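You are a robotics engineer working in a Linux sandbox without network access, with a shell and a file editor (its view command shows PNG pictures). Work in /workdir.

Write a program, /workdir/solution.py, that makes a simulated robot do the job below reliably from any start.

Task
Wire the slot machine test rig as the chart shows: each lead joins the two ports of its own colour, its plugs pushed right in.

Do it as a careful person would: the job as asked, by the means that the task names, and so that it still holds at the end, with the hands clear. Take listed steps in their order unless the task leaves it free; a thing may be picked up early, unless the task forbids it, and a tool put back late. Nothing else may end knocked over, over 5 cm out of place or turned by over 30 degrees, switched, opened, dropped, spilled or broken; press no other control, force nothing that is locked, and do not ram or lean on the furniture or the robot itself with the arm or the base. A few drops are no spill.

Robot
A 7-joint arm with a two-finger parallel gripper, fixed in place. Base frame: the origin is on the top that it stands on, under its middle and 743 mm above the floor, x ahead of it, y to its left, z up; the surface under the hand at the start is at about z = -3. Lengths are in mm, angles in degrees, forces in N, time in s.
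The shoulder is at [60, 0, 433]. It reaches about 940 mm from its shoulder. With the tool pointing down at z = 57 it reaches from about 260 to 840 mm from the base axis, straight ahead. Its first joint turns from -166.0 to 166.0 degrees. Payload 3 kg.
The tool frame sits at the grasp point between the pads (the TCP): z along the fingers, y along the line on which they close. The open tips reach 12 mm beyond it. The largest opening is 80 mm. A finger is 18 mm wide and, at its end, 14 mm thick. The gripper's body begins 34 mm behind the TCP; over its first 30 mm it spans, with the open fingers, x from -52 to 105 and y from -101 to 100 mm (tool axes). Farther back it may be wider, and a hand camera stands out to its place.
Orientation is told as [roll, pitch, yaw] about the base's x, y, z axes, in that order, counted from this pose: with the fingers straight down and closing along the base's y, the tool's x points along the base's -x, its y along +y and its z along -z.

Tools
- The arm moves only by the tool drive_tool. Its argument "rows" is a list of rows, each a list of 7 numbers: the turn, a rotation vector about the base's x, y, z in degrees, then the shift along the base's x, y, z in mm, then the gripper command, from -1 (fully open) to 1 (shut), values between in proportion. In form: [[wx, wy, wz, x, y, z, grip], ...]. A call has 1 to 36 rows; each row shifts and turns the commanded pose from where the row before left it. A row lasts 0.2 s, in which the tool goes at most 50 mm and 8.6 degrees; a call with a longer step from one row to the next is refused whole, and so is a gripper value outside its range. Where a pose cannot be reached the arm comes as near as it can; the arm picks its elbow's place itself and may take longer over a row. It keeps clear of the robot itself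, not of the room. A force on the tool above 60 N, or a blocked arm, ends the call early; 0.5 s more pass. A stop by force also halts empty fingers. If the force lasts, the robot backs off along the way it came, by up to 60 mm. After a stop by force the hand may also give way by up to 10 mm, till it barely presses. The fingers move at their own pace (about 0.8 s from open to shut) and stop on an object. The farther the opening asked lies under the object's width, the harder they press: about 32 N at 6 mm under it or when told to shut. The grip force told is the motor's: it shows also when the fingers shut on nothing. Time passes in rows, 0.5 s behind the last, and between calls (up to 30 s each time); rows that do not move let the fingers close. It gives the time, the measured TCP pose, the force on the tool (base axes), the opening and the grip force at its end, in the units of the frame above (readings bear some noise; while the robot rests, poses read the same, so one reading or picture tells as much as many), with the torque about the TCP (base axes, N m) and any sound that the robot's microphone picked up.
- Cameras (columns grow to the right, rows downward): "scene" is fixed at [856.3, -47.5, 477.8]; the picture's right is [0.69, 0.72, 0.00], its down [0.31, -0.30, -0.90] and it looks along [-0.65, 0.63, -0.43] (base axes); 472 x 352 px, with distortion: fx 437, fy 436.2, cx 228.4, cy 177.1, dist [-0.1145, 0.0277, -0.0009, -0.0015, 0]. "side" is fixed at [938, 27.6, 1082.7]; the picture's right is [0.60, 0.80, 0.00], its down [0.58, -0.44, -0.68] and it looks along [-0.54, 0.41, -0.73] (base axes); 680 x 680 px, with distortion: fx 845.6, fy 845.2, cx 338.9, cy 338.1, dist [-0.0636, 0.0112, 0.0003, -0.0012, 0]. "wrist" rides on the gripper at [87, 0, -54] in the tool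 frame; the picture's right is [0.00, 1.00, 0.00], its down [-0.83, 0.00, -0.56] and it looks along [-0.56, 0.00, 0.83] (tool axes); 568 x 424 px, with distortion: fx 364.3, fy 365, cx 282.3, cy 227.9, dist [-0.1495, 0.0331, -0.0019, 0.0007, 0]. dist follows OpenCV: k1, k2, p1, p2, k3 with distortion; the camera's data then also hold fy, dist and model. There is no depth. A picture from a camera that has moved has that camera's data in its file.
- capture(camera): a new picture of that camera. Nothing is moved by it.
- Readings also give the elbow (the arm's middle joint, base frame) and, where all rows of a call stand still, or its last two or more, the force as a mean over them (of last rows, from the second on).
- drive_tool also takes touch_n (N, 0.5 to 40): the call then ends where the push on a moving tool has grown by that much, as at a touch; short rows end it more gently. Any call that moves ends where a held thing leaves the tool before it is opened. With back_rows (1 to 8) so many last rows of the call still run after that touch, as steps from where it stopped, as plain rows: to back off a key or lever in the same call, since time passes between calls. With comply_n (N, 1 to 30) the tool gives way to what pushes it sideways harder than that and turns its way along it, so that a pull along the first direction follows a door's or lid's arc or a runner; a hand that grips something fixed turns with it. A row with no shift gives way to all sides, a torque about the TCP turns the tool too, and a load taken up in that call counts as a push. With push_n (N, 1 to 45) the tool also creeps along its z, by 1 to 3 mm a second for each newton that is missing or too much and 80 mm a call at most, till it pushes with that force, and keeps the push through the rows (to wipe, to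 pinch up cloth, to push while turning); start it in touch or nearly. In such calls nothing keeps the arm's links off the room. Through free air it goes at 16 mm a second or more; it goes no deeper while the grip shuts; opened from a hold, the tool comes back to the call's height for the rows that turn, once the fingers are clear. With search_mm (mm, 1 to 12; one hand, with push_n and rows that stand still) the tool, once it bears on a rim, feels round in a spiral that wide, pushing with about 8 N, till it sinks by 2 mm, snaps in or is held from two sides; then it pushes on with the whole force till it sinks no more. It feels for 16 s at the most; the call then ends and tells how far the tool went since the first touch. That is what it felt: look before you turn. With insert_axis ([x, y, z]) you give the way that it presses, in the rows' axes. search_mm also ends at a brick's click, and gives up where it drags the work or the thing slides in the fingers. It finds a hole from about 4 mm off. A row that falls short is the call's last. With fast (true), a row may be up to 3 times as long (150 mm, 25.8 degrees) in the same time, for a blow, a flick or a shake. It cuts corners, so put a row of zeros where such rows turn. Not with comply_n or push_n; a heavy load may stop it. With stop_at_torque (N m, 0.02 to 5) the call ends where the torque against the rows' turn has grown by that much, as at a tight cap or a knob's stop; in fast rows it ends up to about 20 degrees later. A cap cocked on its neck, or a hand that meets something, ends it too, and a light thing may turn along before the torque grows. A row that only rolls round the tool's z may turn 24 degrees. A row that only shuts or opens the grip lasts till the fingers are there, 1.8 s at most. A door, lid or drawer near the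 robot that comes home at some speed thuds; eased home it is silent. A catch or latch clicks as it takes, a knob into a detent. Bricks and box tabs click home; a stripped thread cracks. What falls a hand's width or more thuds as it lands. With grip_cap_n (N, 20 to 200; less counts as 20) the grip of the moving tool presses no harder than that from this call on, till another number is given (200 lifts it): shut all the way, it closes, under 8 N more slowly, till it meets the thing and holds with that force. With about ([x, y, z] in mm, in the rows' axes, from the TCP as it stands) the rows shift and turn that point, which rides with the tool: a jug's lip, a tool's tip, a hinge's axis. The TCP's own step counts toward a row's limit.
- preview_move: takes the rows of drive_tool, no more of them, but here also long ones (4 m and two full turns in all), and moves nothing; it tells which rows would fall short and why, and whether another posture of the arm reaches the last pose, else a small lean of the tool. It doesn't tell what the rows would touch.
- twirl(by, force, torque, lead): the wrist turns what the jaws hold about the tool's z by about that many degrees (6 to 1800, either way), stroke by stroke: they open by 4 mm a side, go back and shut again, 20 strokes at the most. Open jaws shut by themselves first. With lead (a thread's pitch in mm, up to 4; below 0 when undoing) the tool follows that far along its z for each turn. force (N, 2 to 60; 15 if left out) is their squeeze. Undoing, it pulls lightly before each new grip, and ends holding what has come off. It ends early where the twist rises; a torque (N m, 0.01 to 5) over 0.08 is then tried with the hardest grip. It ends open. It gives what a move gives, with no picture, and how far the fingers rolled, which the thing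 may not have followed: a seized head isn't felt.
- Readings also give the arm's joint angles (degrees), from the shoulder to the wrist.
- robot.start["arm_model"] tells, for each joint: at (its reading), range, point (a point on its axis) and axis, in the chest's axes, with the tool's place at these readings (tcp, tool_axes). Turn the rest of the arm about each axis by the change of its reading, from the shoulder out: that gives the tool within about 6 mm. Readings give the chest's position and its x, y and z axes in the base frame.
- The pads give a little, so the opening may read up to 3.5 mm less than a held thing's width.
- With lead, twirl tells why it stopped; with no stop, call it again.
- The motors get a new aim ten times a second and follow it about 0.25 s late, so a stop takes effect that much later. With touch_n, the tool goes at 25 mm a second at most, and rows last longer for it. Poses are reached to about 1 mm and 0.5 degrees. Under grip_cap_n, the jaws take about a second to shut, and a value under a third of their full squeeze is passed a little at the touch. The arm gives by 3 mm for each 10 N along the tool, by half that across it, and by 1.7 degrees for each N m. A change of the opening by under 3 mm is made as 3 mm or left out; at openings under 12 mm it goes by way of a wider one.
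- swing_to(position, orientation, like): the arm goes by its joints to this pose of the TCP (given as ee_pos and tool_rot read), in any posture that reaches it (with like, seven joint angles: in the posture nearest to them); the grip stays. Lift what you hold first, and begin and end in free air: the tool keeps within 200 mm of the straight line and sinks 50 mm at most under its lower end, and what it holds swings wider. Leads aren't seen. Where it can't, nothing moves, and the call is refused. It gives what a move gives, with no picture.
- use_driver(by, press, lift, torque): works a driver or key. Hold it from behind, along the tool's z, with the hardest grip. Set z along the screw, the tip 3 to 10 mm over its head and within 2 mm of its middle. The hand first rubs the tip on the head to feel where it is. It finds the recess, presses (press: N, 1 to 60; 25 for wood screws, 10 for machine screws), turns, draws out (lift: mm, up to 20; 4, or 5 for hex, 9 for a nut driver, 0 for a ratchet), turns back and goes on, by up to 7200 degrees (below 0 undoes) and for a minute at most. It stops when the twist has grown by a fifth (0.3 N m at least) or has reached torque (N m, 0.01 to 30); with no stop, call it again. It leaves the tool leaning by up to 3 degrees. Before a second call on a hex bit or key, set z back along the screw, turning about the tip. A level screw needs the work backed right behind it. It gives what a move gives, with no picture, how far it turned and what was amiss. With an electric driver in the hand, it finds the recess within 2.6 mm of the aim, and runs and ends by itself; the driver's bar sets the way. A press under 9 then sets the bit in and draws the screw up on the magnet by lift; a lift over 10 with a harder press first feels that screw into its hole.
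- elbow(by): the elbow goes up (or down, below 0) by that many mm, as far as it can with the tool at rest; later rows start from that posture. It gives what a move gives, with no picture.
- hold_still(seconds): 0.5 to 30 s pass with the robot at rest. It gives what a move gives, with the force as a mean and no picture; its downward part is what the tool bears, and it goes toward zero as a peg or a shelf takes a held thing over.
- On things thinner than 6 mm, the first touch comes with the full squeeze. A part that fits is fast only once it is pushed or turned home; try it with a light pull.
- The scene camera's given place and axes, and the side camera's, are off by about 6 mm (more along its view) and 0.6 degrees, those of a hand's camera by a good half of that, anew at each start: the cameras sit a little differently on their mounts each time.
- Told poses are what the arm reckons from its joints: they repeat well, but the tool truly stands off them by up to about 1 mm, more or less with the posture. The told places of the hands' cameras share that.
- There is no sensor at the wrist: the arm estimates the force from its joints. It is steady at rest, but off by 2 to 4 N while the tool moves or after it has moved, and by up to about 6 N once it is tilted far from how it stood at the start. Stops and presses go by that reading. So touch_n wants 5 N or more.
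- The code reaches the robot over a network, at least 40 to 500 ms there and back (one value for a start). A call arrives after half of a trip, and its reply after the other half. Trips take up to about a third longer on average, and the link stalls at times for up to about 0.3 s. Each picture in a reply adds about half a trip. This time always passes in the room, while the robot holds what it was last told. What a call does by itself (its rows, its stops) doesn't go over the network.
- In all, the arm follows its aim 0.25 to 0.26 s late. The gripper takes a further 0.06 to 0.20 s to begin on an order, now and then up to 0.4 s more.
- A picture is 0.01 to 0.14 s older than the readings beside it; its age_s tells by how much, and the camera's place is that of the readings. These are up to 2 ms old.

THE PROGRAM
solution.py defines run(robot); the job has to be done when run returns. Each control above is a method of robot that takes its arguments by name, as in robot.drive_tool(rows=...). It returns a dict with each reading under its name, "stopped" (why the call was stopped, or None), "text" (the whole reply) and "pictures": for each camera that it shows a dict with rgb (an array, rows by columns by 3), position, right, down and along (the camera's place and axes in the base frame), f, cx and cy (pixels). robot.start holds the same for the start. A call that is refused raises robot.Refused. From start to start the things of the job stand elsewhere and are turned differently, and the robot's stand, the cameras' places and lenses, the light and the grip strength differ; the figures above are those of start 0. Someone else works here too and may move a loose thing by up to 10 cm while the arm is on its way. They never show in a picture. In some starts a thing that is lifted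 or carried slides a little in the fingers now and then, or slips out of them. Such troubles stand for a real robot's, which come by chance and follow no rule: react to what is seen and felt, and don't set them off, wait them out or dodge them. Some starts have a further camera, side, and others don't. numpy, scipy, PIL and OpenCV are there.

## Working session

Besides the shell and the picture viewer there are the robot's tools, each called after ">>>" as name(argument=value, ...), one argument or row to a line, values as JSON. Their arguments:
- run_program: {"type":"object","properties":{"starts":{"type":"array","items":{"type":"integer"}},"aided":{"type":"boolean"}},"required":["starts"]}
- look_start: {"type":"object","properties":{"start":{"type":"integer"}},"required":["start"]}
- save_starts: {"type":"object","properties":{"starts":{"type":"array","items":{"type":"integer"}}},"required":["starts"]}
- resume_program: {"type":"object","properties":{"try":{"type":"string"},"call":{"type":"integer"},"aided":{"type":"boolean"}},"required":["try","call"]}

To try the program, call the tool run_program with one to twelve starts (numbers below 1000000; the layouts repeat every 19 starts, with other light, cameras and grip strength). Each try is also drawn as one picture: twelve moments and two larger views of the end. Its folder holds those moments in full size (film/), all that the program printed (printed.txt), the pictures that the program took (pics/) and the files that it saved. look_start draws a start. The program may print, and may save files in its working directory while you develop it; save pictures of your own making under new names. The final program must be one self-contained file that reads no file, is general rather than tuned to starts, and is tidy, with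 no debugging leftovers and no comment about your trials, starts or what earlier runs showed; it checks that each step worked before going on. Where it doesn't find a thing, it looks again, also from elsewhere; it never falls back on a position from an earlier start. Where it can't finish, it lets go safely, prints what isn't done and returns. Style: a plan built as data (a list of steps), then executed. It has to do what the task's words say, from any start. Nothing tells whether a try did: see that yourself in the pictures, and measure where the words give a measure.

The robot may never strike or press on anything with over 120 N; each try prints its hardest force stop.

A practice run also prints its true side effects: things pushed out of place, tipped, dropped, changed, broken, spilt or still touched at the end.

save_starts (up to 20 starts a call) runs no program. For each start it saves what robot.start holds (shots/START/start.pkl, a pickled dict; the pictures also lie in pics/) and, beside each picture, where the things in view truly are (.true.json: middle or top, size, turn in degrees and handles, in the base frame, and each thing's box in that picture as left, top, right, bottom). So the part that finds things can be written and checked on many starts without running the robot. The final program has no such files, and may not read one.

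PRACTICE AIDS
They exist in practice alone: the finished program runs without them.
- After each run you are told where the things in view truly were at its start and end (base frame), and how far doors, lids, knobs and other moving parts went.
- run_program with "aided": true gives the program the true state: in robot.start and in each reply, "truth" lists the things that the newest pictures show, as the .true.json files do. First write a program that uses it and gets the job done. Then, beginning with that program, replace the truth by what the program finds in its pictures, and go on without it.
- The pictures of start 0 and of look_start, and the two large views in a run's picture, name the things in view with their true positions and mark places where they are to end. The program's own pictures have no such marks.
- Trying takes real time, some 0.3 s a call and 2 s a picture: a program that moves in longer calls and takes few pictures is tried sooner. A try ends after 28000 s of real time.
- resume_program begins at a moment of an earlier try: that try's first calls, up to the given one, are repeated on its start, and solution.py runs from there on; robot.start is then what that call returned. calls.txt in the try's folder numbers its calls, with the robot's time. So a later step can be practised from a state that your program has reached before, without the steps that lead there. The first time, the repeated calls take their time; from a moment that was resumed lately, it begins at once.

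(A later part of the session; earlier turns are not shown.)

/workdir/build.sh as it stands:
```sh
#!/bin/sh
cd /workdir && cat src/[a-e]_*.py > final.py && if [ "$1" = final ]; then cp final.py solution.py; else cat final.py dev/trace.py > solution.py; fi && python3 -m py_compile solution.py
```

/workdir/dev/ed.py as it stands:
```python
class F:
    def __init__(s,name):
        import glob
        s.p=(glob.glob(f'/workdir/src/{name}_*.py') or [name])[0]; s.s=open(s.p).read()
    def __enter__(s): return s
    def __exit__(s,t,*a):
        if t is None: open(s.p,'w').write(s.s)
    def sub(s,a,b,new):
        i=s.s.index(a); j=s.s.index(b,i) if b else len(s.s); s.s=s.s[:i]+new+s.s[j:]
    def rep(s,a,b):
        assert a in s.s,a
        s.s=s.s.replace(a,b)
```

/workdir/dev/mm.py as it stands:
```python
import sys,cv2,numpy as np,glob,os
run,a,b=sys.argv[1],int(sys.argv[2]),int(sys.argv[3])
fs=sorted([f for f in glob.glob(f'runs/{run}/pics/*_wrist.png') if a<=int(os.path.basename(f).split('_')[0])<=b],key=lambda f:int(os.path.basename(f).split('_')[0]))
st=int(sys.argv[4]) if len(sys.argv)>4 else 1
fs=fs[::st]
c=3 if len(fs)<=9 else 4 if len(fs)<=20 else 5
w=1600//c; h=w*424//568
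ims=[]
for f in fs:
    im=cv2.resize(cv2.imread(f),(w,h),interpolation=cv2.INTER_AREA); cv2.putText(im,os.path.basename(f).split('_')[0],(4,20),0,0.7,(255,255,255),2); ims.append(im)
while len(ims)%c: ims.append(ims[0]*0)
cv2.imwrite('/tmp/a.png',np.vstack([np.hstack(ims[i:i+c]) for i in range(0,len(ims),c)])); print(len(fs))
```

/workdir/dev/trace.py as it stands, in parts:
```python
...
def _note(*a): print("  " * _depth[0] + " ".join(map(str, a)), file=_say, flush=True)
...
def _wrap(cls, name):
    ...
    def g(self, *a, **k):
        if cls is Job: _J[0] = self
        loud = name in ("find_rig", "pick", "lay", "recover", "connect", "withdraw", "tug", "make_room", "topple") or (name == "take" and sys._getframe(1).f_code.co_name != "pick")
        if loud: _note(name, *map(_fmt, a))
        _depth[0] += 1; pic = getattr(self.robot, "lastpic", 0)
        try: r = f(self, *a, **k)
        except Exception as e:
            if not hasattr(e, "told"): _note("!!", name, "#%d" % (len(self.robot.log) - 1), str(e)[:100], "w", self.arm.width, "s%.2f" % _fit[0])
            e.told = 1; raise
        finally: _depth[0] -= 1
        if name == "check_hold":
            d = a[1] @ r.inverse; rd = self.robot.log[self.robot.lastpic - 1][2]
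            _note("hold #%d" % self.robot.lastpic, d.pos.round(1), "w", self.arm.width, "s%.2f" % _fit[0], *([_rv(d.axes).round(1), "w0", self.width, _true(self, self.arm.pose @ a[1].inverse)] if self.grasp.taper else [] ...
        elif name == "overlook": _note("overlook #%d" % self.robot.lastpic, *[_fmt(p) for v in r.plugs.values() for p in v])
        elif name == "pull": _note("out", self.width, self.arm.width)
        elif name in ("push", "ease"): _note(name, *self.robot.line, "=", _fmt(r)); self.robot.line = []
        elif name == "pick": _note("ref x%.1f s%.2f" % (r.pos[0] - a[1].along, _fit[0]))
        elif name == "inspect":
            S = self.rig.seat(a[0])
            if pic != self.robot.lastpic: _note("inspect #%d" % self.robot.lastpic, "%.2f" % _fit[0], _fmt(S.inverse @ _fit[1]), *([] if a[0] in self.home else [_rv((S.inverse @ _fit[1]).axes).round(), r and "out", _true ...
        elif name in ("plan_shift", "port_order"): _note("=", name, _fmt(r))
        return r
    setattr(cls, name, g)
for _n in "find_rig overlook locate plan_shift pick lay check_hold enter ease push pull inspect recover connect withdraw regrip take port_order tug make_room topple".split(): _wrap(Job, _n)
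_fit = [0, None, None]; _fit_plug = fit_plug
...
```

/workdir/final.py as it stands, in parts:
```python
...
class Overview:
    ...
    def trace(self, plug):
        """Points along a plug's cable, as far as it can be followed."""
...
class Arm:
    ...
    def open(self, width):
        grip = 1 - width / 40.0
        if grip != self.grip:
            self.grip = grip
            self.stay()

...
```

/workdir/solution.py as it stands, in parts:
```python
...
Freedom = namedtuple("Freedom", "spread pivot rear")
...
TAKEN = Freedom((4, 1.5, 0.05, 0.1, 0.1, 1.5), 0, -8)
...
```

>>> resume_program(
  try="047_start190013",
  call=58,
)

```text
start 190013: the program ran to its end; ended at 128 s after 36 calls; force stops 0; side effects: rig blue lead a is still touched; picture: runs/061_start190013/film.png
truly, at the start (base frame, mm): red lead middle [449.0, 291.0, -3.0]; red plug middle [308.0, 393.0, 3.0], turned 101.0 degrees; red plug middle [386.0, 137.0, 3.0], turned 120.0 degrees; yellow lead middle [391.0, 298.0, -1.0]; yellow plug middle [317.0, 337.0, 3.0], turned 99.0 degrees; yellow plug middle [326.0, 271.0, 3.0], turned 69.0 degrees; green lead middle [418.0, 543.0, -1.0]; green plug middle [344.0, 528.0, 3.0], turned 43.0 degrees; green plug middle [378.0, 631.0, 3.0], turned 60.0 degrees; blue lead middle [474.0, 514.0, -3.0]; blue plug middle [305.0, 449.0, 3.0], turned 47.0 degrees; blue plug middle [481.0, 687.0, 3.0], turned 50.0 degrees
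truly, at the end (base frame, mm): red lead middle [449.0, 291.0, -3.0]; red plug middle [308.0, 393.0, 3.0], turned 102.0 degrees; red plug middle [386.0, 137.0, 3.0], turned 120.0 degrees; yellow lead middle [391.0, 298.0, -1.0]; yellow plug middle [317.0, 337.0, 3.0], turned 99.0 degrees; yellow plug middle [326.0, 271.0, 3.0], turned 69.0 degrees; green lead middle [418.0, 543.0, -1.0]; green plug middle [344.0, 528.0, 3.0], turned 43.0 degrees; green plug middle [378.0, 631.0, 3.0], turned 60.0 degrees; blue lead middle [523.0, 572.0, 76.0]; blue plug middle [430.0, 553.0, 226.0], turned 80.0 degrees; blue plug middle [453.0, 487.0, 4.0], turned -67.0 degrees
0.7981566786766052 Grasp(lean=0, roll=6, flip=0, along=-4, rise=4.5, yaw=0) [ 23.53779927 -93.17105236   8.6511406 ]
fit 0.3142276704311371
at [ 24.9 -98.4  81. ] [ 1.  2. -1.] 44.2 None None
[array([ 286., -169.,    7.])]
[(array([-251., -216.,    7.]), np.float64(59.591701025574025))]
```

```bash
cd /workdir && python3 dev/mm.py 061_start190013 1 400
```

```text
12
```

View /tmp/a.png

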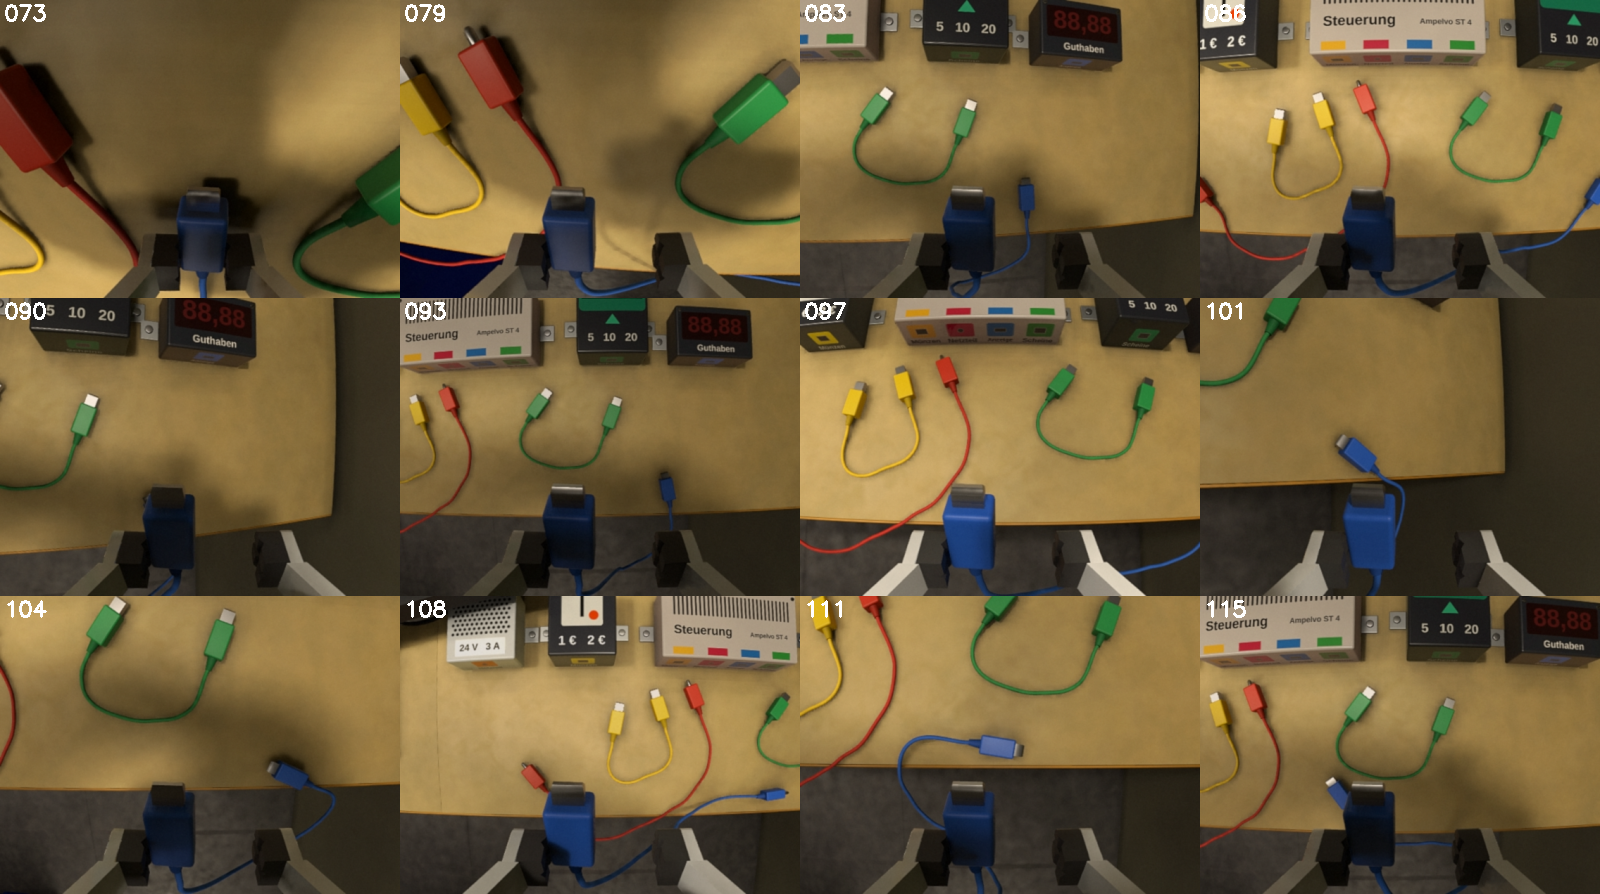

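```bash
cd /workdir && sed -n '/^def run(robot):$/,$p' solution.py | tac | sed '/^def run/q' | tac > /tmp/body.py; PYTHONPATH=dev python3 - <<'E'
from ed import F
with F('d') as f:
    f.rep("for side in sides], TAKEN)[0] < 0.6:","for side in sides], CLINGING)[0] < 0.6:")
with F('b') as f:
    f.rep("PLUGGED = Freedom","CLINGING = Freedom((4, 3, 4, 8, 5, 5), 0, -8)\nPLUGGED = Freedom")
E
./build.sh final; (echo; cat /tmp/body.py) >> solution.py; wc -l /tmp/body.py
```

```text
24 /tmp/body.py
```

>>> resume_program(
  try="047_start190013",
  call=58,
)

```text
start 190013: the program ran to its end; ended at 169 s after 46 calls; force stops 0; side effects: none; picture: runs/062_start190013/film.png
truly, at the start (base frame, mm): red lead middle [449.0, 291.0, -3.0]; red plug middle [308.0, 393.0, 3.0], turned 101.0 degrees; red plug middle [386.0, 137.0, 3.0], turned 120.0 degrees; yellow lead middle [391.0, 298.0, -1.0]; yellow plug middle [317.0, 337.0, 3.0], turned 99.0 degrees; yellow plug middle [326.0, 271.0, 3.0], turned 69.0 degrees; green lead middle [418.0, 543.0, -1.0]; green plug middle [344.0, 528.0, 3.0], turned 43.0 degrees; green plug middle [378.0, 631.0, 3.0], turned 60.0 degrees; blue lead middle [474.0, 514.0, -3.0]; blue plug middle [305.0, 449.0, 3.0], turned 47.0 degrees; blue plug middle [481.0, 687.0, 3.0], turned 50.0 degrees
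truly, at the end (base frame, mm): red lead middle [449.0, 291.0, -3.0]; red plug middle [308.0, 393.0, 3.0], turned 102.0 degrees; red plug middle [386.0, 137.0, 3.0], turned 120.0 degrees; yellow lead middle [391.0, 298.0, -1.0]; yellow plug middle [317.0, 337.0, 3.0], turned 99.0 degrees; yellow plug middle [326.0, 271.0, 3.0], turned 69.0 degrees; green lead middle [418.0, 543.0, -1.0]; green plug middle [344.0, 528.0, 3.0], turned 43.0 degrees; green plug middle [378.0, 631.0, 3.0], turned 60.0 degrees; blue lead middle [525.0, 513.0, -11.0]; blue plug middle [374.0, 445.0, 3.0], turned 53.0 degrees; blue plug middle [477.0, 635.0, 3.0], turned 89.0 degrees
0.7981566786766052 Grasp(lean=0, roll=6, flip=0, along=-4, rise=4.5, yaw=0) [ 23.53779927 -93.17105236   8.6511406 ]
fit 0.9776407480239868
at [ 24.9 -98.4  81. ] [ 1.  2. -1.] 44.2 None None
fit 0.19350947439670563
at [ 25.  -98.7  83.9] [ 1.  1. -2.] 44.2 None None
[array([ 31., -97.,   7.]), array([ 284., -170.,    7.])]
[(array([ 226., -171.,    7.]), np.float64(7.626488060656442)), (array([  21., -100.,    7.]), np.float64(-26.451832077573613))]
```

```bash
cd /workdir && python3 dev/mm.py 062_start190013 1 400
```

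```text
12
```

View /tmp/a.png

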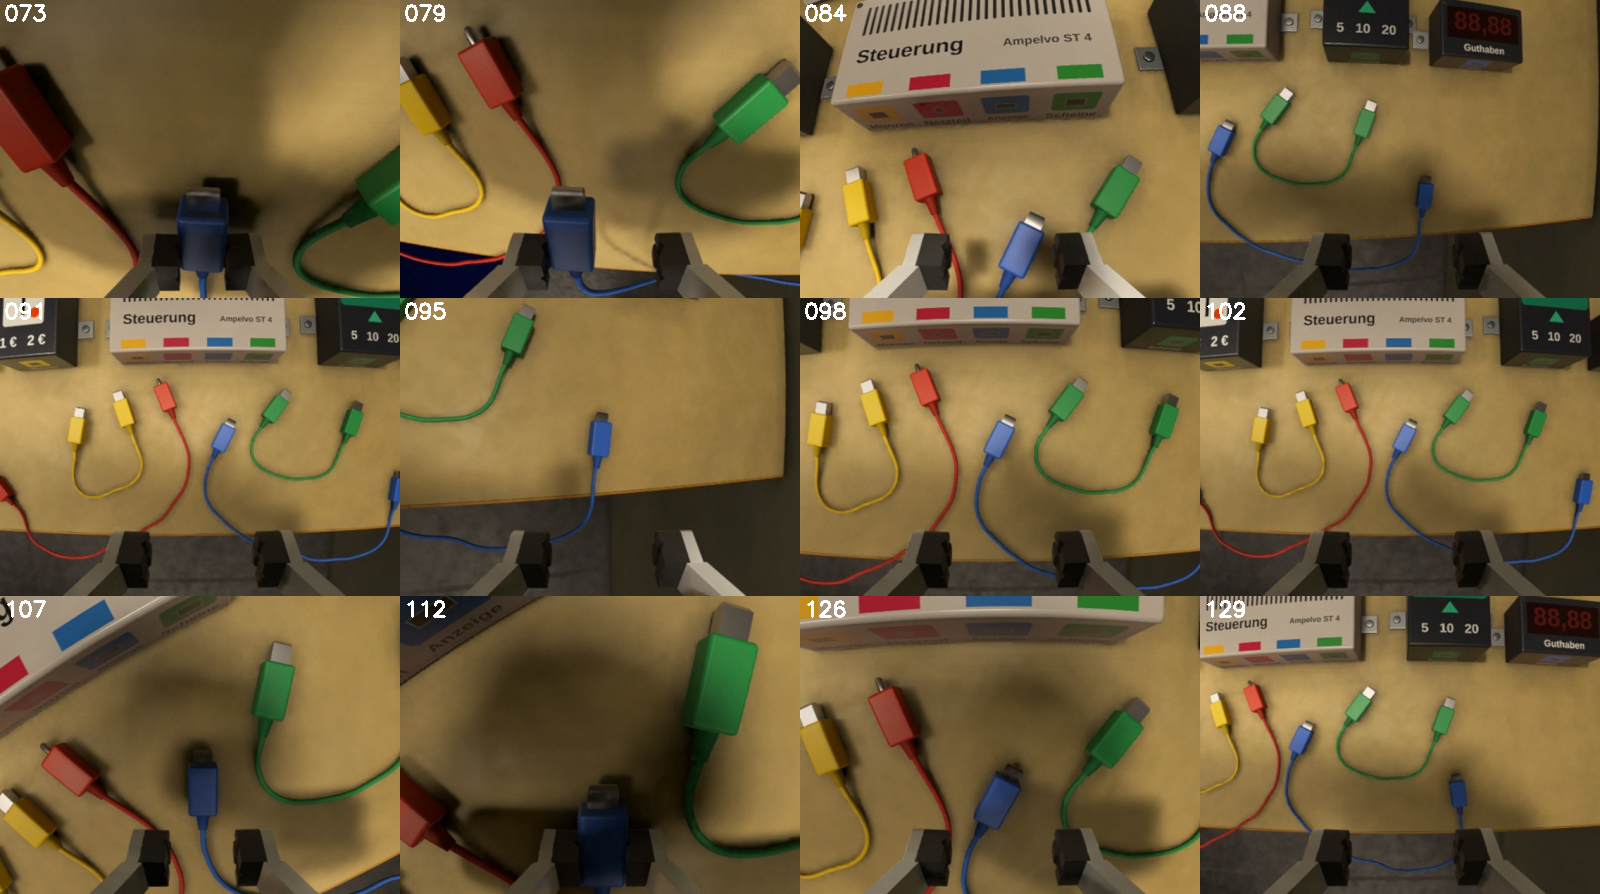

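```bash
cd /workdir && python3 - <<'E'
p='dev/trace.py'; s=open(p).read()
s=s.replace('"make_room", "topple") or','"make_room", "topple", "haul") or').replace('tug make_room topple"','tug make_room topple haul shed"').replace('''        elif name == "pull":''','''        elif name == "shed": _note("shed #%d s%.2f" % (self.robot.lastpic, _fit[0]))
        elif name == "pull":''')
open(p,'w').write(s)
E
./build.sh; cat dev/odd.py
```

```text
import sys,re,glob
# only the anomalies of each run
for run in [p for a in sys.argv[1:] for p in sorted(glob.glob(f'/workdir/runs/{a}*'))]:
    s=open(run+'/say.txt').read(); out=[]; step=''
    for l in s.split('\n'):
        if l.startswith(('connect','make_room')): step=l[0]+''.join(w[0] for w in re.findall(r'\w+',l)[1:])
        t=l.strip()
        if t.startswith('!!'): out.append(step+':'+t[3:].split(' w ')[0])
        elif t.startswith(('tug','topple')): out.append(step+':'+t.split()[0])
        elif 'thud' in t or 'limit' in t or 'blocked' in t: out.append(step+':'+t[:110])
        elif t.startswith('ease') and t.endswith('False'): out.append(step+':rim')
        elif "'pop'" in t: out.append(step+':pop')
        elif l.startswith('  inspect') and ' out' in l: out.append(step+':out'+re.search(r'p\((\S+)',l)[1])
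        elif 'Traceback' in t: out.append('CRASH')
    print(run[14:],'L%d'%(int(run.split('start')[1])%19),'lays',s.count(' lay '),'minscore',min([float(x) for x in re.findall(r'inspect #\d+ ([\d.-]+)',s)]+[1]),' | '.join(out))
```

>>> run_program(
  starts=[380000,380001,380002,380004,380005,380009,380012,380013,380017,380018],
)

```text
start 380000: the program ran to its end; ended at 546 s after 472 calls; force stops 0; side effects: none; picture: runs/063_start380000/film.png
truly, at the start (base frame, mm): red lead middle [325.0, 370.0, -1.0]; red plug middle [188.0, 472.0, 4.0], turned 110.0 degrees; red plug middle [281.0, 183.0, 4.0], turned 131.0 degrees; yellow lead middle [324.0, 387.0, 2.0]; yellow plug middle [266.0, 459.0, 5.0], turned 80.0 degrees; yellow plug middle [254.0, 305.0, 4.0], turned 121.0 degrees; green lead middle [224.0, 618.0, 0.0]; green plug middle [148.0, 574.0, 4.0], turned 81.0 degrees; green plug middle [167.0, 653.0, 4.0], turned 118.0 degrees; blue lead middle [228.0, 682.0, -1.0]; blue plug middle [193.0, 532.0, 4.0], turned 96.0 degrees; blue plug middle [74.0, 808.0, 4.0], turned 76.0 degrees
truly, at the end (base frame, mm): red lead middle [266.0, 307.0, 8.0]; red plug middle [147.0, 446.0, 27.0], turned 103.0 degrees; red plug middle [220.0, 134.0, 27.0], turned 103.0 degrees; yellow lead middle [236.0, 349.0, 22.0]; yellow plug middle [156.0, 399.0, 27.0], turned 103.0 degrees; yellow plug middle [187.0, 270.0, 28.0], turned 103.0 degrees; green lead middle [173.0, 618.0, 22.0]; green plug middle [124.0, 539.0, 27.0], turned 103.0 degrees; green plug middle [93.0, 669.0, 27.0], turned 103.0 degrees; blue lead middle [182.0, 672.0, 9.0]; blue plug middle [136.0, 493.0, 27.0], turned 104.0 degrees; blue plug middle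 [64.0, 805.0, 27.0], turned 103.0 degrees; wiring chart middle [-208.0, 417.0, 130.0], turned 100.0 degrees
truly, parts that move: white pizza box inner wall turns from 90 (shut) to 0 (open) degrees: 0 at the start, 0 to 0 on the way, 0 at the end
All eight plugs are in.

start 380001: the program ran to its end; ended at 881 s after 598 calls; force stops 0; side effects: none; picture: runs/063_start380001/film.png
truly, at the start (base frame, mm): red lead middle [333.0, -331.0, -3.0]; red plug middle [515.0, -217.0, 2.0], turned -33.0 degrees; red plug middle [199.0, -280.0, 2.0], turned -25.0 degrees; yellow lead middle [281.0, -278.0, -2.0]; yellow plug middle [361.0, -219.0, 2.0], turned -36.0 degrees; yellow plug middle [245.0, -206.0, 2.0], turned -14.0 degrees; green lead middle [723.0, -233.0, 4.0]; green plug middle [669.0, -167.0, 2.0], turned 5.0 degrees; green plug middle [760.0, -168.0, 5.0], turned 0.0 degrees; blue lead middle [732.0, -207.0, -2.0]; blue plug middle [550.0, -136.0, 2.0], turned 36.0 degrees; blue plug middle [856.0, -91.0, 2.0], turned 8.0 degrees
truly, at the end (base frame, mm): red lead middle [355.0, -239.0, 7.0]; red plug middle [492.0, -124.0, 25.0], turned 10.0 degrees; red plug middle [177.0, -184.0, 25.0], turned 11.0 degrees; yellow lead middle [393.0, -208.0, 19.0]; yellow plug middle [445.0, -131.0, 25.0], turned 10.0 degrees; yellow plug middle [315.0, -156.0, 25.0], turned 11.0 degrees; green lead middle [669.0, -148.0, 14.0]; green plug middle [587.0, -103.0, 25.0], turned 12.0 degrees; green plug middle [716.0, -79.0, 25.0], turned 9.0 degrees; blue lead middle [726.0, -152.0, 7.0]; blue plug middle [540.0, -115.0, 25.0], turned 11.0 degrees; blue plug middle [854.0, -54.0, 25.0], turned 10.0 degrees; wiring chart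 middle [367.0, 202.0, 128.0], turned 13.0 degrees
truly, parts that move: white pizza box inner wall turns from 90 (shut) to 0 (open) degrees: 0 at the start, 0 to 0 on the way, 0 at the end
All eight plugs are in.

start 380002: the program ran to its end; ended at 731 s after 564 calls; force stops 0; side effects: none; picture: runs/063_start380002/film.png
truly, at the start (base frame, mm): red lead middle [338.0, -409.0, -1.0]; red plug middle [521.0, -395.0, 4.0], turned -28.0 degrees; red plug middle [141.0, -318.0, 4.0], turned 40.0 degrees; yellow lead middle [345.0, -331.0, 0.0]; yellow plug middle [391.0, -270.0, 4.0], turned 13.0 degrees; yellow plug middle [284.0, -255.0, 4.0], turned 9.0 degrees; green lead middle [630.0, -358.0, 3.0]; green plug middle [556.0, -307.0, 5.0], turned 12.0 degrees; green plug middle [698.0, -278.0, 4.0], turned -16.0 degrees; blue lead middle [668.0, -348.0, 0.0]; blue plug middle [511.0, -257.0, 4.0], turned 5.0 degrees; blue plug middle [827.0, -253.0, 4.0], turned -8.0 degrees; wiring chart middle [609.0, 97.0, 130.0], turned -12.0 degrees
truly, at the end (base frame, mm): red lead middle [330.0, -301.0, 9.0]; red plug middle [490.0, -221.0, 27.0], turned 0.0 degrees; red plug middle [169.0, -219.0, 27.0], turned 0.0 degrees; yellow lead middle [375.0, -284.0, 21.0]; yellow plug middle [442.0, -219.0, 27.0], turned -1.0 degrees; yellow plug middle [310.0, -218.0, 27.0], turned 0.0 degrees; green lead middle [653.0, -286.0, 23.0]; green plug middle [587.0, -220.0, 28.0], turned 0.0 degrees; green plug middle [719.0, -220.0, 28.0], turned 0.0 degrees; blue lead middle [703.0, -307.0, 9.0]; blue plug middle [539.0, -221.0, 27.0], turned 0.0 degrees; blue plug middle [859.0, -223.0, 28.0], turned -2.0 degrees; wiring chart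 middle [609.0, 97.0, 130.0], turned -12.0 degrees
truly, parts that move: white pizza box inner wall turns from 90 (shut) to 0 (open) degrees: 0 at the start, 0 to 0 on the way, 0 at the end
All eight plugs are in.

start 380004: the program ran to its end; ended at 662 s after 510 calls; force stops 0; side effects: none; picture: runs/063_start380004/film.png
truly, at the start (base frame, mm): red lead middle [236.0, -448.0, -8.0]; red plug middle [378.0, -368.0, -2.0], turned 8.0 degrees; red plug middle [114.0, -343.0, -2.0], turned -27.0 degrees; yellow lead middle [278.0, -345.0, -6.0]; yellow plug middle [303.0, -270.0, -2.0], turned 32.0 degrees; yellow plug middle [199.0, -294.0, -2.0], turned 22.0 degrees; green lead middle [613.0, -409.0, -6.0]; green plug middle [561.0, -335.0, -2.0], turned 2.0 degrees; green plug middle [676.0, -344.0, -2.0], turned -8.0 degrees; blue lead middle [609.0, -434.0, -7.0]; blue plug middle [466.0, -365.0, -2.0], turned -33.0 degrees; blue plug middle [780.0, -352.0, -2.0], turned -2.0 degrees; wiring chart middle [572.0, 15.0, 124.0], turned -3.0 degrees
truly, at the end (base frame, mm): red lead middle [267.0, -345.0, 2.0]; red plug middle [431.0, -270.0, 21.0], turned -4.0 degrees; red plug middle [110.0, -249.0, 21.0], turned -4.0 degrees; yellow lead middle [311.0, -326.0, 16.0]; yellow plug middle [382.0, -265.0, 21.0], turned -4.0 degrees; yellow plug middle [250.0, -256.0, 21.0], turned -4.0 degrees; green lead middle [588.0, -344.0, 15.0]; green plug middle [527.0, -274.0, 21.0], turned -4.0 degrees; green plug middle [659.0, -283.0, 21.0], turned -4.0 degrees; blue lead middle [642.0, -368.0, 2.0]; blue plug middle [478.0, -273.0, 21.0], turned -4.0 degrees; blue plug middle [799.0, -294.0, 21.0], turned -4.0 degrees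; wiring chart middle [572.0, 15.0, 124.0], turned -3.0 degrees
truly, parts that move: white pizza box inner wall turns from 90 (shut) to 0 (open) degrees: 0 at the start, 0 to 0 on the way, 0 at the end
All eight plugs are in.

start 380005: the program ran to its end; ended at 680 s after 553 calls; force stops 0; side effects: none; picture: runs/063_start380005/film.png
truly, at the start (base frame, mm): red lead middle [361.0, -404.0, -5.0]; red plug middle [474.0, -302.0, 2.0], turned 19.0 degrees; red plug middle [202.0, -309.0, 2.0], turned 19.0 degrees; yellow lead middle [323.0, -335.0, -3.0]; yellow plug middle [405.0, -298.0, 2.0], turned -32.0 degrees; yellow plug middle [278.0, -243.0, 2.0], turned 13.0 degrees; green lead middle [647.0, -322.0, -3.0]; green plug middle [569.0, -272.0, 2.0], turned 19.0 degrees; green plug middle [694.0, -239.0, 2.0], turned 6.0 degrees; blue lead middle [654.0, -377.0, -3.0]; blue plug middle [493.0, -271.0, 2.0], turned -5.0 degrees; blue plug middle [825.0, -299.0, 2.0], turned -29.0 degrees; wiring chart middle [481.0, 119.0, 127.0], turned -11.0 degrees
truly, at the end (base frame, mm): red lead middle [314.0, -299.0, 6.0]; red plug middle [473.0, -209.0, 24.0], turned 2.0 degrees; red plug middle [153.0, -219.0, 24.0], turned 2.0 degrees; yellow lead middle [361.0, -277.0, 17.0]; yellow plug middle [425.0, -209.0, 24.0], turned 1.0 degrees; yellow plug middle [293.0, -213.0, 25.0], turned 2.0 degrees; green lead middle [638.0, -267.0, 18.0]; green plug middle [569.0, -204.0, 24.0], turned 2.0 degrees; green plug middle [702.0, -199.0, 24.0], turned 2.0 degrees; blue lead middle [700.0, -290.0, 8.0]; blue plug middle [522.0, -208.0, 25.0], turned 3.0 degrees; blue plug middle [842.0, -197.0, 25.0], turned 2.0 degrees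; wiring chart middle [481.0, 119.0, 127.0], turned -11.0 degrees
All eight plugs are in.

start 380009: the program ran to its end; ended at 649 s after 443 calls; force stops 0; side effects: none; picture: runs/063_start380009/film.png
truly, at the start (base frame, mm): red lead middle [196.0, -471.0, -1.0]; red plug middle [341.0, -462.0, 6.0], turned -5.0 degrees; red plug middle [87.0, -298.0, 6.0], turned 3.0 degrees; yellow lead middle [208.0, -426.0, 1.0]; yellow plug middle [277.0, -406.0, 6.0], turned -24.0 degrees; yellow plug middle [221.0, -334.0, 6.0], turned -41.0 degrees; green lead middle [541.0, -494.0, 1.0]; green plug middle [510.0, -430.0, 6.0], turned -5.0 degrees; green plug middle [619.0, -436.0, 6.0], turned -64.0 degrees; blue lead middle [539.0, -530.0, 1.0]; blue plug middle [388.0, -398.0, 6.0], turned 19.0 degrees; blue plug middle [720.0, -488.0, 6.0], turned -27.0 degrees; wiring chart middle [407.0, -39.0, 131.0], turned -27.0 degrees
truly, at the end (base frame, mm): red lead middle [214.0, -372.0, 10.0]; red plug middle [390.0, -320.0, 28.0], turned -11.0 degrees; red plug middle [75.0, -258.0, 29.0], turned -11.0 degrees; yellow lead middle [266.0, -360.0, 22.0]; yellow plug middle [343.0, -309.0, 28.0], turned -11.0 degrees; yellow plug middle [213.0, -283.0, 28.0], turned -11.0 degrees; green lead middle [534.0, -413.0, 19.0]; green plug middle [485.0, -337.0, 28.0], turned -11.0 degrees; green plug middle [615.0, -363.0, 29.0], turned -11.0 degrees; blue lead middle [579.0, -443.0, 10.0]; blue plug middle [437.0, -330.0, 29.0], turned -11.0 degrees; blue plug middle [751.0, -391.0, 28.0], turned -13.0 degrees; wiring chart middle [407.0, -39.0, 131.0], turned -27.0 degrees
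truly, parts that move: white pizza box inner wall turns from 90 (shut) to 0 (open) degrees: 0 at the start, 0 to 0 on the way, 0 at the end
All eight plugs are in.

start 380012: the program ran to its end; ended at 639 s after 464 calls; force stops 0; side effects: none; picture: runs/063_start380012/film.png
truly, at the start (base frame, mm): red lead middle [308.0, -400.0, -7.0]; red plug middle [425.0, -236.0, -2.0], turned 6.0 degrees; red plug middle [172.0, -384.0, -2.0], turned -11.0 degrees; yellow lead middle [330.0, -333.0, -6.0]; yellow plug middle [377.0, -255.0, -2.0], turned 6.0 degrees; yellow plug middle [296.0, -276.0, -2.0], turned -25.0 degrees; green lead middle [693.0, -286.0, -6.0]; green plug middle [642.0, -221.0, -2.0], turned 7.0 degrees; green plug middle [687.0, -227.0, -2.0], turned 51.0 degrees; blue lead middle [649.0, -378.0, -7.0]; blue plug middle [498.0, -369.0, -2.0], turned -12.0 degrees; blue plug middle [795.0, -227.0, -2.0], turned -9.0 degrees
truly, at the end (base frame, mm): red lead middle [308.0, -316.0, 3.0]; red plug middle [462.0, -222.0, 21.0], turned 3.0 degrees; red plug middle [142.0, -238.0, 21.0], turned 3.0 degrees; yellow lead middle [351.0, -291.0, 16.0]; yellow plug middle [414.0, -223.0, 22.0], turned 2.0 degrees; yellow plug middle [282.0, -229.0, 21.0], turned 3.0 degrees; green lead middle [628.0, -278.0, 16.0]; green plug middle [559.0, -215.0, 21.0], turned 3.0 degrees; green plug middle [691.0, -209.0, 21.0], turned 3.0 degrees; blue lead middle [682.0, -299.0, 3.0]; blue plug middle [511.0, -220.0, 21.0], turned 3.0 degrees; blue plug middle [831.0, -204.0, 21.0], turned 2.0 degrees; wiring chart middle [516.0, 118.0, 124.0], turned 8.0 degrees
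truly, parts that move: white pizza box inner wall turns from 90 (shut) to 0 (open) degrees: 0 at the start, 0 to 0 on the way, 0 at the end
All eight plugs are in.

start 380013: the program ran to its end; ended at 560 s after 441 calls; force stops 0; side effects: none; picture: runs/063_start380013/film.png
truly, at the start (base frame, mm): red lead middle [448.0, 293.0, -3.0]; red plug middle [310.0, 387.0, 3.0], turned 110.0 degrees; red plug middle [385.0, 138.0, 3.0], turned 120.0 degrees; yellow lead middle [391.0, 299.0, -1.0]; yellow plug middle [319.0, 339.0, 3.0], turned 101.0 degrees; yellow plug middle [324.0, 267.0, 3.0], turned 73.0 degrees; green lead middle [416.0, 543.0, -1.0]; green plug middle [342.0, 528.0, 3.0], turned 43.0 degrees; green plug middle [378.0, 631.0, 3.0], turned 59.0 degrees; blue lead middle [473.0, 515.0, -3.0]; blue plug middle [305.0, 456.0, 3.0], turned 45.0 degrees; blue plug middle [481.0, 687.0, 3.0], turned 52.0 degrees; wiring chart middle [-34.0, 463.0, 128.0], turned 90.0 degrees
truly, at the end (base frame, mm): red lead middle [338.0, 238.0, 7.0]; red plug middle [284.0, 414.0, 26.0], turned 80.0 degrees; red plug middle [232.0, 97.0, 26.0], turned 81.0 degrees; yellow lead middle [328.0, 290.0, 20.0]; yellow plug middle [274.0, 367.0, 26.0], turned 80.0 degrees; yellow plug middle [253.0, 236.0, 26.0], turned 80.0 degrees; green lead middle [374.0, 566.0, 20.0]; green plug middle [298.0, 509.0, 26.0], turned 81.0 degrees; green plug middle [319.0, 640.0, 26.0], turned 80.0 degrees; blue lead middle [405.0, 611.0, 7.0]; blue plug middle [292.0, 462.0, 26.0], turned 81.0 degrees; blue plug middle [344.0, 778.0, 25.0], turned 79.0 degrees; wiring chart middle [-34.0, 463.0, 128.0], turned 90.0 degrees
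truly, parts that move: white pizza box inner wall turns from 90 (shut) to 0 (open) degrees: 0 at the start, 0 to 0 on the way, 0 at the end
All eight plugs are in.

start 380017: the program ran to its end; ended at 523 s after 437 calls; force stops 0; side effects: none; picture: runs/063_start380017/film.png
truly, at the start (base frame, mm): red lead middle [287.0, -411.0, -5.0]; red plug middle [475.0, -415.0, 0.0], turned -36.0 degrees; red plug middle [139.0, -255.0, 0.0], turned 17.0 degrees; yellow lead middle [340.0, -384.0, -5.0]; yellow plug middle [418.0, -317.0, 0.0], turned -17.0 degrees; yellow plug middle [255.0, -323.0, 0.0], turned 25.0 degrees; green lead middle [615.0, -357.0, -5.0]; green plug middle [597.0, -277.0, 0.0], turned -36.0 degrees; green plug middle [663.0, -310.0, 0.0], turned 15.0 degrees; blue lead middle [620.0, -381.0, -5.0]; blue plug middle [535.0, -256.0, 0.0], turned -50.0 degrees; blue plug middle [774.0, -329.0, 0.0], turned -9.0 degrees
truly, at the end (base frame, mm): red lead middle [291.0, -334.0, 4.0]; red plug middle [454.0, -251.0, 22.0], turned -1.0 degrees; red plug middle [133.0, -247.0, 23.0], turned -1.0 degrees; yellow lead middle [338.0, -314.0, 17.0]; yellow plug middle [406.0, -249.0, 23.0], turned -1.0 degrees; yellow plug middle [274.0, -247.0, 23.0], turned -1.0 degrees; green lead middle [615.0, -317.0, 15.0]; green plug middle [550.0, -251.0, 23.0], turned -1.0 degrees; green plug middle [683.0, -253.0, 23.0], turned -1.0 degrees; blue lead middle [670.0, -340.0, 5.0]; blue plug middle [502.0, -252.0, 22.0], turned -1.0 degrees; blue plug middle [823.0, -257.0, 23.0], turned -2.0 degrees; wiring chart middle [552.0, 66.0, 125.0], turned 10.0 degrees
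truly, parts that move: white pizza box inner wall turns from 90 (shut) to 0 (open) degrees: 0 at the start, 0 to 0 on the way, 0 at the end
All eight plugs are in.

start 380018: the program ran to its end; ended at 638 s after 482 calls; force stops 0; side effects: none; picture: runs/063_start380018/film.png
truly, at the start (base frame, mm): red lead middle [261.0, -410.0, -4.0]; red plug middle [388.0, -344.0, 1.0], turned 19.0 degrees; red plug middle [97.0, -288.0, 1.0], turned 35.0 degrees; yellow lead middle [342.0, -443.0, 0.0]; yellow plug middle [379.0, -379.0, 2.0], turned 17.0 degrees; yellow plug middle [287.0, -367.0, 1.0], turned 6.0 degrees; green lead middle [622.0, -415.0, -3.0]; green plug middle [523.0, -385.0, 1.0], turned 40.0 degrees; green plug middle [702.0, -331.0, 1.0], turned -30.0 degrees; blue lead middle [548.0, -464.0, -4.0]; blue plug middle [503.0, -326.0, 1.0], turned -51.0 degrees; blue plug middle [728.0, -444.0, 1.0], turned -53.0 degrees
truly, at the end (base frame, mm): red lead middle [257.0, -348.0, 5.0]; red plug middle [429.0, -278.0, 24.0], turned -5.0 degrees; red plug middle [109.0, -252.0, 24.0], turned -5.0 degrees; yellow lead middle [309.0, -333.0, 18.0]; yellow plug middle [381.0, -273.0, 24.0], turned -5.0 degrees; yellow plug middle [249.0, -262.0, 24.0], turned -4.0 degrees; green lead middle [585.0, -356.0, 18.0]; green plug middle [525.0, -285.0, 24.0], turned -5.0 degrees; green plug middle [657.0, -296.0, 24.0], turned -6.0 degrees; blue lead middle [634.0, -382.0, 6.0]; blue plug middle [477.0, -283.0, 24.0], turned -5.0 degrees; blue plug middle [796.0, -309.0, 24.0], turned -6.0 degrees; wiring chart middle [602.0, -5.0, 126.0], turned 6.0 degrees
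truly, parts that move: white pizza box inner wall turns from 90 (shut) to 0 (open) degrees: 0 at the start, 0 to 0 on the way, 0 at the end
All eight plugs are in.
```

```bash
cd /workdir && python3 dev/odd.py 063 | cut -c1-300 | head -60; grep -c shed runs/063*/say.txt; cp -r src src_c8; ./build.sh final; wc solution.py; awk 'length>120' solution.py | wc -l
```

```text
063_start380000 L0 lays 1 minscore 0.61 
063_start380001 L1 lays 5 minscore 0.57 cbh:connect #455 the plug is not right in
063_start380002 L2 lays 2 minscore 0.65 
063_start380004 L4 lays 2 minscore 0.63 
063_start380005 L5 lays 4 minscore 0.74 cbu:lay #60 the plug caught on something or slipped out
063_start380009 L9 lays 2 minscore 0.66 
063_start380012 L12 lays 3 minscore 0.65 
063_start380013 L13 lays 2 minscore 0.61 
063_start380017 L17 lays 2 minscore 0.53 
063_start380018 L18 lays 4 minscore 0.57 
runs/063_start380000/say.txt:1
runs/063_start380001/say.txt:5
runs/063_start380002/say.txt:2
runs/063_start380004/say.txt:2
runs/063_start380005/say.txt:2
runs/063_start380009/say.txt:2
runs/063_start380012/say.txt:3
runs/063_start380013/say.txt:2
runs/063_start380017/say.txt:2
runs/063_start380018/say.txt:4
 1660 10392 84110 solution.py
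0
```

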